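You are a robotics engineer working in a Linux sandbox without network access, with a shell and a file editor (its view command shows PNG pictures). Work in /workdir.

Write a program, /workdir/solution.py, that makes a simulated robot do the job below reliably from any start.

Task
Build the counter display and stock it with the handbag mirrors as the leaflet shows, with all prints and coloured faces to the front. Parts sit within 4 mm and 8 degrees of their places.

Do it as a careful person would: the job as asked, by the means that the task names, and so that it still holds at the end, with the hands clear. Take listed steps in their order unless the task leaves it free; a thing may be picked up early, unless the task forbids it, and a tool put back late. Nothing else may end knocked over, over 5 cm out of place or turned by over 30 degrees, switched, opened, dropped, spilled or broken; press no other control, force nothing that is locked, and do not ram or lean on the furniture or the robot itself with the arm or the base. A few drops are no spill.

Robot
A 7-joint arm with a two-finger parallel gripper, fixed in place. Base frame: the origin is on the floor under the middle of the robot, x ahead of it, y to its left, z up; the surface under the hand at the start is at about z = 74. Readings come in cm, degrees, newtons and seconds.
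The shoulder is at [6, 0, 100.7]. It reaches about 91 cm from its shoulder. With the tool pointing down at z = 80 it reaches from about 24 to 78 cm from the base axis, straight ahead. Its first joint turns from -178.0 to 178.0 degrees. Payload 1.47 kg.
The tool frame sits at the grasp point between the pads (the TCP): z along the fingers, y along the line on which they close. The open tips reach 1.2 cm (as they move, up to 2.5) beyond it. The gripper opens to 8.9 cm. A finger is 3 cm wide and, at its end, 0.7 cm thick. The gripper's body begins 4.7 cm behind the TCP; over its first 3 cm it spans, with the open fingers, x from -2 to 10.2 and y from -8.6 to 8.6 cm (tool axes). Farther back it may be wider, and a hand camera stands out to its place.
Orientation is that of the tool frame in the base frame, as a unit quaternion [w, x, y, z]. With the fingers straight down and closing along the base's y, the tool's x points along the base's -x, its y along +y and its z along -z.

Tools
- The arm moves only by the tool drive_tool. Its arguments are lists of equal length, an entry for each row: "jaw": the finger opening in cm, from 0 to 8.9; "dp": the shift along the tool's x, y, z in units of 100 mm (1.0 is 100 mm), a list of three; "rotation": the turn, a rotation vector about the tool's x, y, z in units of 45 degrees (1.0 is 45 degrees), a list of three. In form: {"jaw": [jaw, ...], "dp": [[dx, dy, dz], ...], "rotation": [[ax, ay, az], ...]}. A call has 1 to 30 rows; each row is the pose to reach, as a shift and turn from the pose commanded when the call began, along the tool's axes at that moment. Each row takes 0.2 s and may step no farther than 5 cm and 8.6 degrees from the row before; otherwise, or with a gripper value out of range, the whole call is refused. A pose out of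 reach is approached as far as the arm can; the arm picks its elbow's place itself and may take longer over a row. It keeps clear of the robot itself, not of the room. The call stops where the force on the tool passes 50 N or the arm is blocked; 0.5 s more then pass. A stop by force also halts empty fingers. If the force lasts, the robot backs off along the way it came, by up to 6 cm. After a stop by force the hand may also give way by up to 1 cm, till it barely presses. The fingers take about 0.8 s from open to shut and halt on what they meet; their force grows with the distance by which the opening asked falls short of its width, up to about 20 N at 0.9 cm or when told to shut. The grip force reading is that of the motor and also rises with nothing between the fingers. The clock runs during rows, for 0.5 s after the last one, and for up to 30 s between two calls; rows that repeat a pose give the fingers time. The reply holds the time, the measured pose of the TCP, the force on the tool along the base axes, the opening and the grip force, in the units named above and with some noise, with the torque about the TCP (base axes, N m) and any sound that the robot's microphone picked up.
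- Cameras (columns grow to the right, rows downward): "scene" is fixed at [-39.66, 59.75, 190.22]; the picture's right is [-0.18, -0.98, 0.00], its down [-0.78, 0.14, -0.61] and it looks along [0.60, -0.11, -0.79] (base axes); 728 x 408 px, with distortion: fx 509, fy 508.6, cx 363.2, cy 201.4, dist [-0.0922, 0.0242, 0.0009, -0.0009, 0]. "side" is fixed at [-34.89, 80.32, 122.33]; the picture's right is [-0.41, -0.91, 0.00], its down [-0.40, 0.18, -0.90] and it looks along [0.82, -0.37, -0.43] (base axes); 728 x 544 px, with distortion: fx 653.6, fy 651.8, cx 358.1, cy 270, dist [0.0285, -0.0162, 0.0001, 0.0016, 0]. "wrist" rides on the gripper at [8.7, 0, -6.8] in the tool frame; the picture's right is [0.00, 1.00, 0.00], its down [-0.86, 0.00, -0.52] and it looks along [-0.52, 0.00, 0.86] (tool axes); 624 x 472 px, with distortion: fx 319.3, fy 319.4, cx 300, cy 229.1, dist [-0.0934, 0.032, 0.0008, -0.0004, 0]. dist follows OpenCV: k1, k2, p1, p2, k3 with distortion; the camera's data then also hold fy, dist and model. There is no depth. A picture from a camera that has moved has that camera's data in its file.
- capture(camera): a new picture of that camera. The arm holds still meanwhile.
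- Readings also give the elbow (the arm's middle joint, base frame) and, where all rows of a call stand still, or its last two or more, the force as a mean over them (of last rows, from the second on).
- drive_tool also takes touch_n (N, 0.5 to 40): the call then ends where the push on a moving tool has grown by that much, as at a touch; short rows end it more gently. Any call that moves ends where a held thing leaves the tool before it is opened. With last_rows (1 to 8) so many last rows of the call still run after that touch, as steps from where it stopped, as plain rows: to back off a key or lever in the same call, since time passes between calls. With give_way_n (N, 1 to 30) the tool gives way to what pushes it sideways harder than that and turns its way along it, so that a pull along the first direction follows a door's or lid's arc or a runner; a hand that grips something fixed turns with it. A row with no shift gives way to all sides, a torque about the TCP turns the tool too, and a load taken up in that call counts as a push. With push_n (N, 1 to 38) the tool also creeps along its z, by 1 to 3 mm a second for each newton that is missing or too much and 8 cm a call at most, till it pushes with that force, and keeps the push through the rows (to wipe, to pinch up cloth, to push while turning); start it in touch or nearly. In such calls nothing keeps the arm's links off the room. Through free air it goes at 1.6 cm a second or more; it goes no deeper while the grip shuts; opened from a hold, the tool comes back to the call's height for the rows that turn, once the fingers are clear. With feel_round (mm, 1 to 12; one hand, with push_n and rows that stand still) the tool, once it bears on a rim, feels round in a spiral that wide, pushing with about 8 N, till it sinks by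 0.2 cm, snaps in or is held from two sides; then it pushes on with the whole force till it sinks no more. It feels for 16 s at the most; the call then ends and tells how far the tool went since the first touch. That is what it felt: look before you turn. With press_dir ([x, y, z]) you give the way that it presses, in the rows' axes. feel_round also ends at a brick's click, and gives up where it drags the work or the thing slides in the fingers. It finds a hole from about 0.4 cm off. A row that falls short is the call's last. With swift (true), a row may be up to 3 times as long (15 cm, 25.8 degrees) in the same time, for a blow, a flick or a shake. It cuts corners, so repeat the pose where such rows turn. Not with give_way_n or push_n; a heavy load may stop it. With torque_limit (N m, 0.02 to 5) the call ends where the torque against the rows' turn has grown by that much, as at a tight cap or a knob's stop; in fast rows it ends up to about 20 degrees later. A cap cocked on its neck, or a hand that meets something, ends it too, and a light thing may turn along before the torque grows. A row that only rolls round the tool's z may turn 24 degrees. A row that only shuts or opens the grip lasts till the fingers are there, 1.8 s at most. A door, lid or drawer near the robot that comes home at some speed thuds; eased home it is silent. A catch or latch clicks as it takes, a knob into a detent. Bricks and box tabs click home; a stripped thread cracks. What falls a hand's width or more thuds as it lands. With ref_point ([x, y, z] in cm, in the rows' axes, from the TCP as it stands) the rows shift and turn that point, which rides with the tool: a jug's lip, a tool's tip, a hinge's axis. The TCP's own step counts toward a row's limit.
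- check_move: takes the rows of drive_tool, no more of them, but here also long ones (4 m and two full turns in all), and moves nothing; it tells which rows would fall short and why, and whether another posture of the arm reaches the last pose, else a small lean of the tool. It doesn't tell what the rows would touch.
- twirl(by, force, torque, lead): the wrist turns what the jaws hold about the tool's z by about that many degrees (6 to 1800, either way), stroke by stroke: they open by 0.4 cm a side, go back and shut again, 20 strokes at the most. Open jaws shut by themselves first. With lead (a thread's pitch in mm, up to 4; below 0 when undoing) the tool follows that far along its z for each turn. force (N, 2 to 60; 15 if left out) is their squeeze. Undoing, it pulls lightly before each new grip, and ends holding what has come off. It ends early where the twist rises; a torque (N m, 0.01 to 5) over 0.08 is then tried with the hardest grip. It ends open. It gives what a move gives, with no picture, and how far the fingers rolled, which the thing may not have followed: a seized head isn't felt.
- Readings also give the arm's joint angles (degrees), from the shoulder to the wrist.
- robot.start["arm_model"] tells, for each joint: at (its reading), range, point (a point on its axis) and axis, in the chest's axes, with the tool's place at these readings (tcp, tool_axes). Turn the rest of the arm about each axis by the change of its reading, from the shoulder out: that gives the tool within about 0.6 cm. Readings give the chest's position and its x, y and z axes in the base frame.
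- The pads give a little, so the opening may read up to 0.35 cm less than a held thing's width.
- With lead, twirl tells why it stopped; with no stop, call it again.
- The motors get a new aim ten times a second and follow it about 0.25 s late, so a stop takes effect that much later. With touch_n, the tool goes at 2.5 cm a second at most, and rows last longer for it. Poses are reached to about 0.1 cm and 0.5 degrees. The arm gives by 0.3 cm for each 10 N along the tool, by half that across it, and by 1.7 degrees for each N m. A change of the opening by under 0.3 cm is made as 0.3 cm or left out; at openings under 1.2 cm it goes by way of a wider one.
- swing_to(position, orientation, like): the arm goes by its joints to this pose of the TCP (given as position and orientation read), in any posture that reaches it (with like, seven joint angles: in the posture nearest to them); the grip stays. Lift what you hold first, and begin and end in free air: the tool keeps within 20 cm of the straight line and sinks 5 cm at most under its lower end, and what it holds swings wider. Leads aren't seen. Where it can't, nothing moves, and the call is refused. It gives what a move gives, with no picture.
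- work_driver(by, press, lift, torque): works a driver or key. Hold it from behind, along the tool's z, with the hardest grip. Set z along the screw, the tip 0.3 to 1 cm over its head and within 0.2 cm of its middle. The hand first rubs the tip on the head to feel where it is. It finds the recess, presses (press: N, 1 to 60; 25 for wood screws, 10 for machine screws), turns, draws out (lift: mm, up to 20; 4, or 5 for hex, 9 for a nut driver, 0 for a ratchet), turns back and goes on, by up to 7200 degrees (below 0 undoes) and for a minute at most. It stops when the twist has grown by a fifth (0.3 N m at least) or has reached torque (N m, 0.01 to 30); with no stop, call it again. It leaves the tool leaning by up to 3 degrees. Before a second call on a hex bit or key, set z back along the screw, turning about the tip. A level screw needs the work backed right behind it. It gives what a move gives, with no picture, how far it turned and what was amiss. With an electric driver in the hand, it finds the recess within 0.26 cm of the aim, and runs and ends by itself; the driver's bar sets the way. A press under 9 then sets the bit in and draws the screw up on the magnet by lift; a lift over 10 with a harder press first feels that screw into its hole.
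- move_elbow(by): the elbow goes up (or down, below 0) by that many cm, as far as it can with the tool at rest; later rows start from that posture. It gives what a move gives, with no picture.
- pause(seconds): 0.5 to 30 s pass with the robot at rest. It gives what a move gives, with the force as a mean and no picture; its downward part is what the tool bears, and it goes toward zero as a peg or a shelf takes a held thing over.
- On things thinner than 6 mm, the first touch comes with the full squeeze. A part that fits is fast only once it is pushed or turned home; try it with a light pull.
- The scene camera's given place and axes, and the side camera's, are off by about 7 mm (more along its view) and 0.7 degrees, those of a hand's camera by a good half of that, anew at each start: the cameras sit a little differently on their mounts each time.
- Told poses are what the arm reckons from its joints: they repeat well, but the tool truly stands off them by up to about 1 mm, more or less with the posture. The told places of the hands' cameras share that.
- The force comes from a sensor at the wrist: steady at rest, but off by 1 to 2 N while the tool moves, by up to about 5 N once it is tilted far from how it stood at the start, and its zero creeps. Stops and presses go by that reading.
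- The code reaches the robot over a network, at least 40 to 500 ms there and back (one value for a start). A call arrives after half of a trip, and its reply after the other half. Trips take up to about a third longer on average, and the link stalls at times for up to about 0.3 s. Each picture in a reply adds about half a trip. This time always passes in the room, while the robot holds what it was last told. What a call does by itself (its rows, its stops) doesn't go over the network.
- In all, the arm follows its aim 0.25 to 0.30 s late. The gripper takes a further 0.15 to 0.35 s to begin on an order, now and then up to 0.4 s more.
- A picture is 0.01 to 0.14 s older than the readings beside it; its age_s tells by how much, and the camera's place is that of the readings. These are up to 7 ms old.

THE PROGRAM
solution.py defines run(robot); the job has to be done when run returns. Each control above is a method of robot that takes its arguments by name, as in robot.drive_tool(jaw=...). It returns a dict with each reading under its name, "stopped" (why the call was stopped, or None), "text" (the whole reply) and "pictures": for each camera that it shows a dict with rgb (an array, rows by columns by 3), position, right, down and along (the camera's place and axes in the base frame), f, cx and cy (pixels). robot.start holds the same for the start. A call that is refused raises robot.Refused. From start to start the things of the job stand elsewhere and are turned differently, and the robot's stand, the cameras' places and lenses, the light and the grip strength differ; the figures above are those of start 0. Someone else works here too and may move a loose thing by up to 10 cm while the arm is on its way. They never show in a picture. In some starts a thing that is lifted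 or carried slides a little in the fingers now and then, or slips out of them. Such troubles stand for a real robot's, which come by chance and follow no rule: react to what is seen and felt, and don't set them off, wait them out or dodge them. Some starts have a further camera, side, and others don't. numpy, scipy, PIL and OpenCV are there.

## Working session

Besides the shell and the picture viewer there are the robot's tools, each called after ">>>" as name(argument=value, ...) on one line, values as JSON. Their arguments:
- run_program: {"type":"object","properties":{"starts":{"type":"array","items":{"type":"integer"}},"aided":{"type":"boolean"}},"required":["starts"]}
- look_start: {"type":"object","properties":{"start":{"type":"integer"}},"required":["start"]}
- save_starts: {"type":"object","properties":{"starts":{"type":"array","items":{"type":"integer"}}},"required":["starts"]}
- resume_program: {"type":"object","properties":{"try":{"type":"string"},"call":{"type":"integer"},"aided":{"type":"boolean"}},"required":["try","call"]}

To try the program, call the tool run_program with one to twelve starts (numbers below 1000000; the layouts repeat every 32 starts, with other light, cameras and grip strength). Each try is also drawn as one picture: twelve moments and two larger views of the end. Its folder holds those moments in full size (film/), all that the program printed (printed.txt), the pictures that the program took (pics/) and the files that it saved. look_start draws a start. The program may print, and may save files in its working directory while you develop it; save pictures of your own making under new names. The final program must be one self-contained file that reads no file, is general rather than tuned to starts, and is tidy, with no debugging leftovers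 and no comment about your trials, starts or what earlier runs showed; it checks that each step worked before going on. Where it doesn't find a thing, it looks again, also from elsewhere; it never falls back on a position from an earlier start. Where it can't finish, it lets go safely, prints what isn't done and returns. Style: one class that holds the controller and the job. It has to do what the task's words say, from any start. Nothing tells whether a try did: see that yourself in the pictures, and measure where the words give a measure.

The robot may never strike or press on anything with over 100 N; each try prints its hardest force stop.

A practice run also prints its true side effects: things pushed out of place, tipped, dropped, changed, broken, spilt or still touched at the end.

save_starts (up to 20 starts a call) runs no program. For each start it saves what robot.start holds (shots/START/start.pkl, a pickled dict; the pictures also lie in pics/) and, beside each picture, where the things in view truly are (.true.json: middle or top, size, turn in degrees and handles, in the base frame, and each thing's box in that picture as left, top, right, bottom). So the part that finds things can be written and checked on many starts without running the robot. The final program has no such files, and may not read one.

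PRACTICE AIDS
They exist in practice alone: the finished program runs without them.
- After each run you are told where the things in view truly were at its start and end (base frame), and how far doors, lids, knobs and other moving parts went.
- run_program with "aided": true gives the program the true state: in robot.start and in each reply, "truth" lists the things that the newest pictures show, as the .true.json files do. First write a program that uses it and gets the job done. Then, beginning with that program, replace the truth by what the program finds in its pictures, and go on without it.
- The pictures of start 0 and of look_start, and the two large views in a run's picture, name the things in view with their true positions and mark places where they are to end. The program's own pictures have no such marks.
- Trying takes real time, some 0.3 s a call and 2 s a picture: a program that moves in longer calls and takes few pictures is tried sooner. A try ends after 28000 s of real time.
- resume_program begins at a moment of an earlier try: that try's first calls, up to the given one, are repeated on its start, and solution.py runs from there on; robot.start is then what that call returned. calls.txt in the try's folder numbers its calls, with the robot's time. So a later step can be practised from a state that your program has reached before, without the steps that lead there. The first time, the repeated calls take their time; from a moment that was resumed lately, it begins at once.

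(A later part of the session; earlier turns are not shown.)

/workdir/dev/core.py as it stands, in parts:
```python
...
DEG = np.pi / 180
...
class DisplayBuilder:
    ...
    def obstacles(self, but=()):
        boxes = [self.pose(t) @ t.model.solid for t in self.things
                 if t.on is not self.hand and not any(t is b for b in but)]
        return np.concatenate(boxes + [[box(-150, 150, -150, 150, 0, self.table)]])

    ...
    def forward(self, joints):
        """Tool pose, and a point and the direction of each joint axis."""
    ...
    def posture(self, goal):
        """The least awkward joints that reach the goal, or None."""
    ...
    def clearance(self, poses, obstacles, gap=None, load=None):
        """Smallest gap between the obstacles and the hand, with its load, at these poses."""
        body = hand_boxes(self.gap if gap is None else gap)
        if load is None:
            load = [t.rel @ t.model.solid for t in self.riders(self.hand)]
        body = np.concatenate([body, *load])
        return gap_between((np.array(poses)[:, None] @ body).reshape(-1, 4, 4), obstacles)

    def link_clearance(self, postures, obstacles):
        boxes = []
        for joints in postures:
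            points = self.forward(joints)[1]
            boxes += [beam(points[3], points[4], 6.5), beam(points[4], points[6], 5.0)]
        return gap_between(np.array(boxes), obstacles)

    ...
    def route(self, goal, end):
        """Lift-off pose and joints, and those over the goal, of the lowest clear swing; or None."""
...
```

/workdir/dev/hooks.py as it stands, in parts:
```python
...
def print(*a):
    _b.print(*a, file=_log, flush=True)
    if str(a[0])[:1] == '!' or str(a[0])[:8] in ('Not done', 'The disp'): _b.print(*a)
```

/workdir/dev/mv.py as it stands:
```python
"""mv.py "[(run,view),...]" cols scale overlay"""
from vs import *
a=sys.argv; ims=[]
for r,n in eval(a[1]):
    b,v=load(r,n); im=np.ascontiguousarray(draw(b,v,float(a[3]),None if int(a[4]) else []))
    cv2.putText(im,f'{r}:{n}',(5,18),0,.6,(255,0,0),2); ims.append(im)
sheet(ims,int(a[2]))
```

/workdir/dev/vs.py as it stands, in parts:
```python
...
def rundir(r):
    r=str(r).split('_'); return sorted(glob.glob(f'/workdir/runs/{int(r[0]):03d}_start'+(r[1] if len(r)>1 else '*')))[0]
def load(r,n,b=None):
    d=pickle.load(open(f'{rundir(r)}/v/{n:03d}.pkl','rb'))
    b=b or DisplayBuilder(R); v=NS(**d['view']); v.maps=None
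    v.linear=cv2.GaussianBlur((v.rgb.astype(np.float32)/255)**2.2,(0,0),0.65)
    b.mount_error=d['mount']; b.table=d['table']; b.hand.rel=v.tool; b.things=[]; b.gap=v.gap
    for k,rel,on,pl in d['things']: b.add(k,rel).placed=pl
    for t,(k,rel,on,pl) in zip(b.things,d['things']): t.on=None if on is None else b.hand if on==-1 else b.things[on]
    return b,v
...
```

View /workdir/runs/022_start3/film.png

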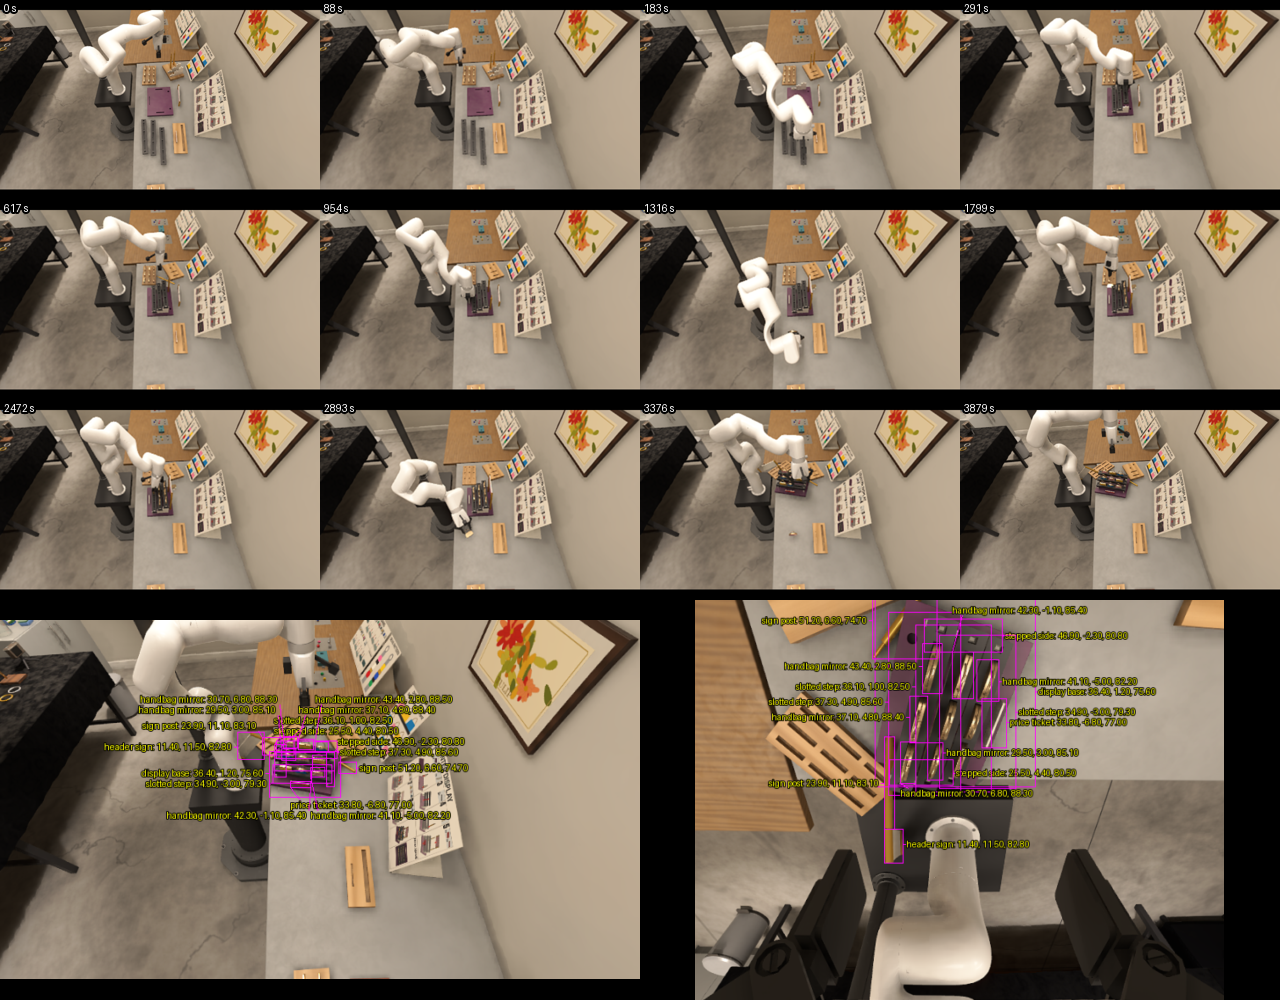

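```bash
cd /workdir; head -3 runs/022_start3/calls.txt | cut -c1-300; awk '/== pink mirror of the bottom/,/slipped out/' runs/022_start3/log.txt | grep -v "search\|TRUTH" | cut -c1-190 | tail -12; cd dev; python3 - <<'E'
from vs import *
for n in list(range(313,324))+list(range(339,361)):
    d=pickle.load(open(f'{rundir("22_3")}/v/{n:03d}.pkl','rb')); v=d['view']; T=v['tool']
    bs=[(np.round(t['centre'],1).tolist(),t['yaw']) for t in v['truth'] or [] if t['name']=='display base']
    print(n,d['t'],T[:3,3].round(0),'z',T[:3,2].round(1),'x',T[:3,0].round(1),bs)
E
```

```text
1 2.0 s drive_tool
2 4.1 s swing_to
3 6.2 s swing_to
   fit base+17 v[444, 445, 446, 447] share 0.49 n 8182 d [0.04, -0.04, -0.01, 0.03, 0.03, -0.34] sd [0.03, 0.03, 0.04, 0.13, 0.13, 0.13] 1.0s
   fit ticket+0 v[444, 445, 446, 447] share 0.87 n 579 d [0.0, -0.11, -0.07, 0.59, 0.26, 0.47] sd [0.04, 0.05, 0.05, 0.84, 0.76, 0.23] 0.0s
   fit pink+0 v[444, 445, 446, 447] share 0.53 n 419 d [-0.05, 0.0, 0.05, 0.29, -0.54, -0.07] sd [0.03, 0.04, 0.03, 0.53, 0.55, 0.53] 0.0s
   fit yellow+0 v[444, 445, 446, 447] share 0.69 n 453 d [-0.0, -0.1, 0.08, 0.98, 0.35, -0.03] sd [0.03, 0.04, 0.02, 0.56, 0.53, 0.43] 0.0s
   fit blue+0 v[444, 445, 446, 447] share 0.66 n 366 d [0.01, -0.11, -0.1, 0.53, 0.35, 0.26] sd [0.03, 0.03, 0.02, 0.55, 0.51, 0.44] 0.0s
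   fit blue+0 v[444, 445, 446, 447] share 0.62 n 388 d [0.04, -0.04, 0.11, 0.65, 0.32, -0.11] sd [0.04, 0.04, 0.03, 0.57, 0.63, 0.5] 0.0s
   fit pink+0 v[444, 445, 446, 447] share 0.74 n 387 d [0.02, -0.03, 0.02, 0.58, 0.09, 0.31] sd [0.03, 0.04, 0.03, 0.67, 0.69, 0.45] 0.0s
   fit yellow+0 v[444, 445, 446, 447] share 0.72 n 444 d [0.0, 0.08, -0.09, 0.58, 0.13, -0.17] sd [0.04, 0.04, 0.03, 0.59, 0.63, 0.44] 0.0s
   fit yellow+0 v[444, 445, 446, 447] share 0.71 n 468 d [0.03, 0.04, 0.03, -0.23, 0.2, -0.16] sd [0.04, 0.04, 0.04, 0.69, 0.74, 0.43] 0.0s
   fit blue+0 v[444, 445, 446, 447] share 0.69 n 369 d [0.0, -0.02, -0.08, -0.19, -0.04, 0.09] sd [0.04, 0.04, 0.04, 0.67, 0.73, 0.44] 0.0s
   fit pink+0 v[444, 445, 446, 447] share 0.69 n 378 d [-0.04, 0.04, -0.18, -0.88, -0.07, 0.09] sd [0.04, 0.04, 0.04, 0.64, 0.75, 0.48] 0.0s
Not done: header sign.
313 2862.5 [ 32. -42.  77.] z [-0.2  0.3 -0.9] x [ 0.4 -0.8 -0.4] [([41.2, -14.9, 75.0], -91.0)]
314 2872.1 [ 33. -44.  83.] z [-0.2  0.3 -0.9] x [ 0.5 -0.8 -0.4] [([41.2, -14.9, 75.0], -91.0)]
315 2883.9 [ 28. -35.  82.] z [ 0.4 -0.6 -0.7] x [ 0.4 -0.6  0.7] [([41.2, -14.9, 75.0], -91.0)]
316 2889.0 [ 30. -39.  77.] z [ 0.4 -0.6 -0.7] x [ 0.4 -0.6  0.7] [([41.2, -14.9, 75.0], -91.0)]
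317 2899.0 [ 30. -39.  80.] z [ 0.4 -0.6 -0.7] x [ 0.4 -0.6  0.7] [([41.2, -14.9, 75.0], -91.0)]
318 2919.1 [32. 23. 86.] z [-0.7  0.1 -0.7] x [ 0.7 -0.  -0.7] [([38.1, -4.3, 75.0], -27.0)]
319 2927.1 [31. 21. 96.] z [-0.   0.1 -1. ] x [-0.3  0.9  0.1] [([38.1, -4.3, 75.0], -27.0)]
320 2931.5 [ 32.  14. 103.] z [ 0.4  0.2 -0.9] x [0.8 0.4 0.4] [([38.1, -4.3, 75.0], -27.0)]
321 2935.9 [38. 10. 96.] z [ 0. -0. -1.] x [ 0.6 -0.8  0.1] [([38.1, -4.3, 75.0], -27.0)]
322 2940.6 [29.  9. 96.] z [-0. -0. -1.] x [-0.7 -0.7  0. ] [([37.6, -1.4, 75.6], -16.0)]
323 2956.3 [29. 20. 96.] z [-0.  0. -1.] x [-0.7  0.7  0.1] [([38.3, -0.6, 75.6], -12.0)]
339 3075.4 [36. 17. 83.] z [-0.1 -0.3 -1. ] x [ 0.1  0.9 -0.3] [([36.4, 1.6, 75.6], -16.0)]
340 3080.8 [36. 15. 77.] z [-0.1 -0.3 -1. ] x [ 0.1  0.9 -0.3] [([36.4, 1.6, 75.6], -16.0)]
341 3090.7 [36. 15. 79.] z [-0.1 -0.3 -1. ] x [ 0.1  0.9 -0.3] [([36.4, 1.6, 75.6], -16.0)]
342 3096.8 [59. -2. 82.] z [-0.3  0.  -0.9] x [ 0.9 -0.  -0.3] [([36.4, 1.6, 75.6], -16.0)]
343 3101.2 [59. -2. 77.] z [-0.3  0.  -0.9] x [ 0.9 -0.  -0.3] [([36.4, 1.6, 75.6], -16.0)]
344 3109.8 [61. -2. 84.] z [-0.3  0.  -0.9] x [ 0.9 -0.  -0.3] [([36.4, 1.6, 75.6], -16.0)]
345 3114.8 [63. -2. 84.] z [ 0.  0. -1.] x [ 1. -0.  0.] [([36.4, 1.6, 75.6], -16.0)]
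346 3120.2 [63. -2. 77.] z [ 0.  0. -1.] x [ 1. -0.  0.] [([36.4, 1.6, 75.6], -16.0)]
347 3130.4 [63. -2. 79.] z [ 0.  0. -1.] x [1. 0. 0.] [([36.4, 1.6, 75.6], -16.0)]
348 3146.9 [ 34. -43.  81.] z [-0.  0. -1.] x [ 1. -0. -0.] [([36.4, 1.6, 75.6], -16.0)]
349 3151.3 [ 34. -43.  77.] z [-0.  0. -1.] x [ 1. -0. -0.] [([36.4, 1.6, 75.6], -16.0)]
350 3159.2 [ 34. -43.  83.] z [-0.  0. -1.] x [ 1. -0. -0.] [([36.4, 1.6, 75.6], -16.0)]
351 3170.4 [ 37. -44.  81.] z [-0.8  0.  -0.6] x [-0.6  0.   0.8] [([36.4, 1.6, 75.6], -16.0)]
352 3175.7 [ 32. -43.  77.] z [-0.8  0.  -0.6] x [-0.6  0.   0.8] [([36.4, 1.6, 75.6], -16.0)]
353 3186.4 [ 32. -43.  79.] z [-0.8  0.  -0.6] x [-0.6  0.   0.8] [([36.4, 1.6, 75.6], -16.0)]
354 3195.4 [ 36. -41.  82.] z [ 0.   0.7 -0.7] x [ 0.  -0.7 -0.7] [([36.4, 1.6, 75.6], -16.0)]
355 3199.8 [ 37. -41.  77.] z [-0.   0.7 -0.7] x [-0.  -0.7 -0.7] [([36.4, 1.6, 75.6], -16.0)]
356 3209.8 [ 37. -46.  82.] z [-0.   0.7 -0.7] x [ 0.  -0.7 -0.7] [([36.4, 1.6, 75.6], -16.0)]
357 3217.6 [ 36. -39.  87.] z [ 0. -0. -1.] x [-0. -1.  0.] [([36.4, 1.6, 75.6], -16.0)]
358 3222.9 [ 37. -38.  80.] z [ 0. -0. -1.] x [ 0. -1.  0.] [([36.4, 1.6, 75.6], -16.0)]
359 3229.2 [ 36. -38.  83.] z [ 0. -0. -1.] x [ 0. -1.  0.] [([36.4, 1.6, 75.6], -16.0)]
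360 3237.8 [ 37. -22.  91.] z [-0. -0. -1.] x [-1.  0.  0.] [([36.4, 1.6, 75.6], -16.0)]
```

```bash
cd /workdir; awk '$2>2880 && $2<2946' runs/022_start3/calls.txt | tr '\n' ';'; cd dev; cat > t_r1.py <<'E'
from vs import *
b,v=load('22_3',317); g=load('22_3',318)[1].tool
b.joints=b.posture(b.tool); b.aim=b.tool; end=b.posture(g)
print((b.joints/DEG).round(),(end/DEG).round())
start,first,over,last=b.route(g,end); print(start[:3,3].round(),over[:3,3].round(),(first/DEG).round(),(last/DEG).round())
O=b.obstacles()
for q in np.linspace(first,last,14):
    T,P,A=b.forward(q); print(T[:3,3].round(),T[:3,2].round(1),'elbow',P[3].round(),'wrist',P[5].round(),P[6].round(),round(b.clearance([T],O),1),round(b.link_clearance([q],O),1))
E
python3 t_r1.py
```

```text
1326 2882.1 s swing_to;1327 2883.9 s drive_tool;1328 2884.3 s capture;1329 2885.9 s drive_tool;1330 2889.0 s drive_tool;1331 2889.4 s capture;1332 2891.0 s drive_tool;1333 2893.2 s drive_tool;1334 2894.6 s drive_tool;1335 2896.9 s drive_tool;1336 2899.0 s drive_tool;1337 2899.4 s capture;1338 2901.6 s drive_tool;1339 2908.9 s drive_tool;1340 2915.3 s drive_tool;1341 2917.8 s swing_to;1342 2919.1 s drive_tool;1343 2919.5 s capture;1344 2922.8 s pause;1345 2925.8 s swing_to;1346 2927.1 s drive_tool;1347 2927.5 s capture;1348 2930.2 s swing_to;1349 2931.5 s drive_tool;1350 2931.8 s capture;1351 2934.6 s swing_to;1352 2935.9 s drive_tool;1353 2936.3 s capture;1354 2939.2 s swing_to;1355 2940.6 s drive_tool;1356 2941.0 s capture;1357 2945.2 s swing_to;[-57.  22.  -1. 159.   2. -46.   0.] [ 25.  17.   2. 119.  21.  86.  20.]
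[ 30. -39. 116.] [ 32.  23. 116.] [-59. -34.   1. 137.  -1.  32.   2.] [ 23.   6.   0.  84.  26. 129.  36.]
[ 30. -39. 116.] [ 0.4 -0.6 -0.7] elbow [ -0.  10. 128.] wrist [ 18. -20. 128.] [ 25. -30. 126.] 6.0 6.0
[ 34. -36. 114.] [ 0.4 -0.5 -0.8] elbow [ -0.   8. 129.] wrist [ 21. -19. 129.] [ 29. -29. 126.] 6.0 6.0
[ 38. -32. 113.] [ 0.4 -0.4 -0.8] elbow [ -0.   7. 129.] wrist [ 24. -19. 130.] [ 33. -27. 126.] 6.0 6.0
[ 42. -27. 112.] [ 0.4 -0.2 -0.9] elbow [  0.   5. 130.] wrist [ 27. -17. 131.] [ 36. -24. 126.] 6.0 6.0
[ 44. -22. 111.] [ 0.3 -0.1 -0.9] elbow [  1.   3. 130.] wrist [ 30. -16. 132.] [ 39. -21. 125.] 6.0 6.0
[ 46. -17. 111.] [ 0.3  0.  -1. ] elbow [  2.   2. 130.] wrist [ 33. -14. 133.] [ 42. -17. 125.] 6.0 6.0
[ 47. -11. 110.] [ 0.2  0.1 -1. ] elbow [  3.   1. 130.] wrist [ 36. -11. 134.] [ 45. -13. 125.] 6.0 6.0
[ 47.  -5. 110.] [ 0.1  0.2 -1. ] elbow [  5.   0. 130.] wrist [ 39.  -8. 134.] [ 47.  -8. 125.] 6.0 6.0
[ 46.   1. 111.] [-0.1  0.3 -1. ] elbow [  6.  -0. 130.] wrist [ 41.  -5. 135.] [ 48.  -3. 125.] 6.0 6.0
[ 45.   7. 111.] [-0.2  0.3 -0.9] elbow [  8.  -0. 130.] wrist [ 43.  -1. 136.] [ 48.   2. 125.] 6.0 6.0
[ 42.  12. 112.] [-0.4  0.3 -0.9] elbow [ 10.   0. 130.] wrist [ 44.   3. 136.] [ 48.   7. 125.] 6.0 6.0
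[ 39.  16. 113.] [-0.5  0.3 -0.8] elbow [ 11.   1. 130.] wrist [ 45.   7. 136.] [ 47.  12. 125.] 6.0 6.0
[ 36.  20. 114.] [-0.6  0.2 -0.8] elbow [ 13.   2. 130.] wrist [ 45.  12. 137.] [ 45.  17. 126.] 6.0 6.0
[ 32.  23. 116.] [-0.7  0.1 -0.7] elbow [ 14.   3. 129.] wrist [ 45.  17. 137.] [ 43.  22. 126.] 6.0 6.0
```

View /workdir/runs/022_start3/film/09_2893s.png

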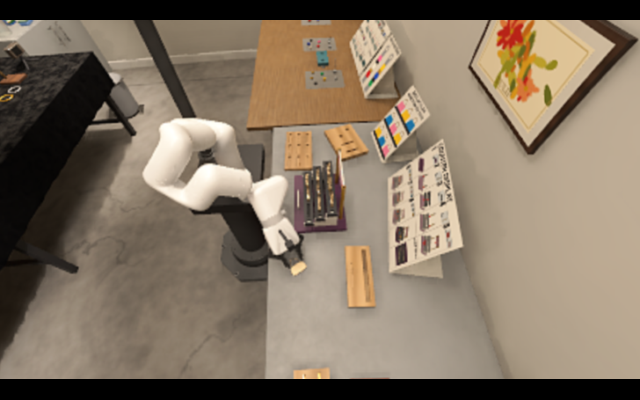

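```bash
cd /workdir; for d in runs/021_start10*; do awk 'NR>1 && $4=="drive_tool" && $2-p>6.0 {n++} {p=$2} END {printf "%d ", n}' $d/calls.txt; done; echo; awk '/== blue mirror of the top/,/== blue mirror of the midd/' runs/022_start9/log.txt | awk '/slot 6/,0' | grep -v "^   fit mirror\|^   reply" | cut -c1-170 | sed -n '1p;5,26p'; cd dev; python3 mv.py "[('22_1',68),('22_3',57),('22_3',76),('22_9',143)]" 2 1 1
```

```text
3 2 1 7 2 1 
 plan blue -> slot 6 cost 13.86 pinch [0.0, 0.25, 4.6] w 3.4 gcost 3.5 look [-0.    0.82 -0.57] z [ 0.   -0.57 -0.82] worldz [ 0.03  0.   -1.  ] -> [-0.57 -0.05 -0.82] op
     glide 0.1 {'touch_n': 2.5} err [0.02, 0.05, 0.05, 0.03, 0.01, -0.1] F [-0.1 -0.1  0.5]
     shut 3.29 28.4 [-0.43 -0.05  0.44]
     TRUTH v140 handbag mirror off(tool axes) [-0.12  0.04 -0.02] dz 0.02 tilt 36 vs 37 yaw 0 gap 3.29
   fit blue*+0 v[140] share 0.79 n 82 d [-0.03, 0.03, 0.04, -0.36, 1.08, -0.17] sd [0.04, 0.01, 0.03, 0.51, 0.63, 0.5] 0.1s
   fit blue*+0 v[140] share 0.79 n 82 d [-0.0, 0.0, 0.0, -0.02, 0.01, -0.01] sd [0.01, 0.01, 0.01, 0.29, 0.18, 0.32] 0.0s
   fit blue*+0 v[140] share 0.79 n 82 d [-0.01, -0.0, -0.59, -0.12, 0.13, -0.06] sd [0.03, 0.01, 0.03, 0.51, 0.47, 0.51] 0.0s
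   fit blue*+0 v[140] share 0.78 n 82 d [-0.04, 0.0, 0.03, -0.05, 0.57, -0.03] sd [0.04, 0.01, 0.04, 0.41, 0.72, 0.43] 0.0s
     TRUTH v141 handbag mirror off(tool axes) [-0.02  0.    0.  ] dz 0.01 tilt 2 vs 0 yaw 0 gap 3.29
   fit blue*+0 v[141] share 0.71 n 82 d [0.02, 0.0, -0.0, 0.14, 0.16, -0.11] sd [0.01, 0.01, 0.01, 0.29, 0.18, 0.34] 0.0s
   fit blue*+0 v[141] share 0.81 n 82 d [-0.03, 0.01, -0.61, 0.21, 1.47, 0.12] sd [0.04, 0.01, 0.02, 0.38, 0.67, 0.67] 0.0s
   fit blue*+0 v[141] share 0.89 n 82 d [-0.2, -0.01, 0.12, -0.02, 5.31, -0.03] sd [0.06, 0.01, 0.04, 0.44, 1.34, 0.48] 0.0s
     glide 0.5 {'touch_n': 8} err [-0.02, 0.02, -0.02, -0.22, -0.02, -0.15] F [-0.6 -0.3 -0.1]
     TRUTH v142 handbag mirror off(tool axes) [-0.   -0.04 -0.07] dz 0.05 tilt 7 vs 0 yaw 0 gap 3.29
   fit blue*+0 v[142] share 0.69 n 82 d [0.03, 0.0, 0.01, 0.19, 0.12, -0.18] sd [0.01, 0.01, 0.01, 0.3, 0.18, 0.33] 0.0s
   fit blue*+0 v[142] share 0.77 n 82 d [0.01, -0.03, -0.65, -0.59, 1.56, -0.57] sd [0.04, 0.01, 0.02, 0.39, 0.66, 0.68] 0.0s
   fit blue*+0 v[142] share 0.80 n 82 d [-0.14, -0.01, 0.08, -0.18, 4.32, -0.1] sd [0.06, 0.01, 0.04, 0.45, 1.29, 0.48] 0.0s
     glide 0.5 {'touch_n': 8} err [0.0, 0.05, -0.03, 0.14, -0.04, 0.02] F [-0.4 -0.2  0. ]
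     glide 0.5 {'touch_n': 8} err [0.03, 0.01, 0.03, 0.14, -0.04, 0.02] F [-0.4 -0.1 -0.1]
     glide 0.1 {'touch_n': 5} err [0.07, 0.02, 1.74, 0.04, -0.15, 0.06] F [ 0.  -0.2  1. ]
     TRUTH v143 handbag mirror off(tool axes) [-0.16 -0.01  0.06] dz 0.05 tilt 4 vs 0 yaw -1 gap 3.29
   fit blue*+0 v[143] share 0.73 n 82 d [0.01, 0.01, -0.01, 0.17, 0.12, -0.23] sd [0.01, 0.01, 0.01, 0.29, 0.18, 0.35] 0.0s
   fit blue*+0 v[143] share 0.82 n 82 d [-0.03, 0.02, -0.63, 0.42, 1.3, 0.4] sd [0.04, 0.01, 0.02, 0.38, 0.59, 0.7] 0.0s
```

View /workdir/tmp/a.png

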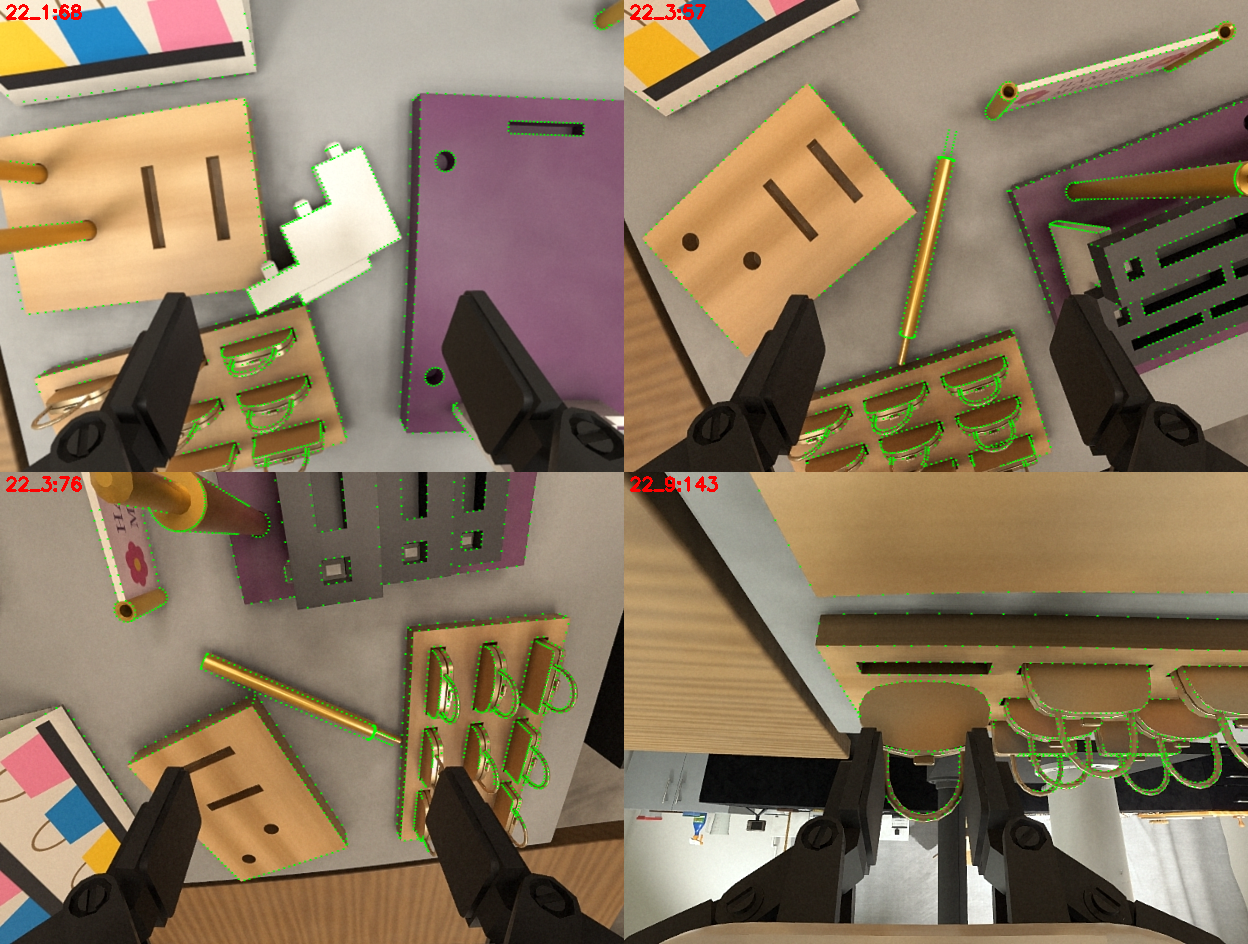

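```bash
cd /workdir; ls; ls dev; wc -l dev/core.py; cat dev/build.sh
```

```text
__pycache__
dev
pics
runs
shots
solution.py
start0
tmp
best.pkl
build.sh
core.py
core_021.py
core_v1.py
dr.py
exp1.py
exp10.py
exp2.py
exp3.py
exp4.py
exp5.py
exp6.py
exp7.py
exp8.py
exp9.py
h16.npy
hooks.py
lg.py
lib0.py
m1.py
m2.py
m3.py
m4.py
m5.py
m6.py
m7.py
meas.py
mock.py
mv.py
sheet.py
sl.py
st.py
st1.py
t_cal.py
t_cal2.py
t_cal3.py
t_dbg.py
t_drop.py
t_drop2.py
t_f1.py
t_f2.py
t_fall.py
t_fin.py
t_fin2.py
t_ik.py
t_loc.py
t_m1.py
t_m2.py
t_m3.py
t_m4.py
t_m5.py
t_p1.py
t_plan.py
t_prop.py
t_r1.py
t_s1.py
t_sl.py
t_sv.py
tr.py
vs.py
1726 dev/core.py
#!/bin/bash
cd /workdir
if [ -n "$1" ]; then cat dev/core.py dev/hooks.py dev/$1.py > solution.py; else cp dev/core.py solution.py; fi
python3 -m py_compile solution.py && wc -l solution.py; date
```

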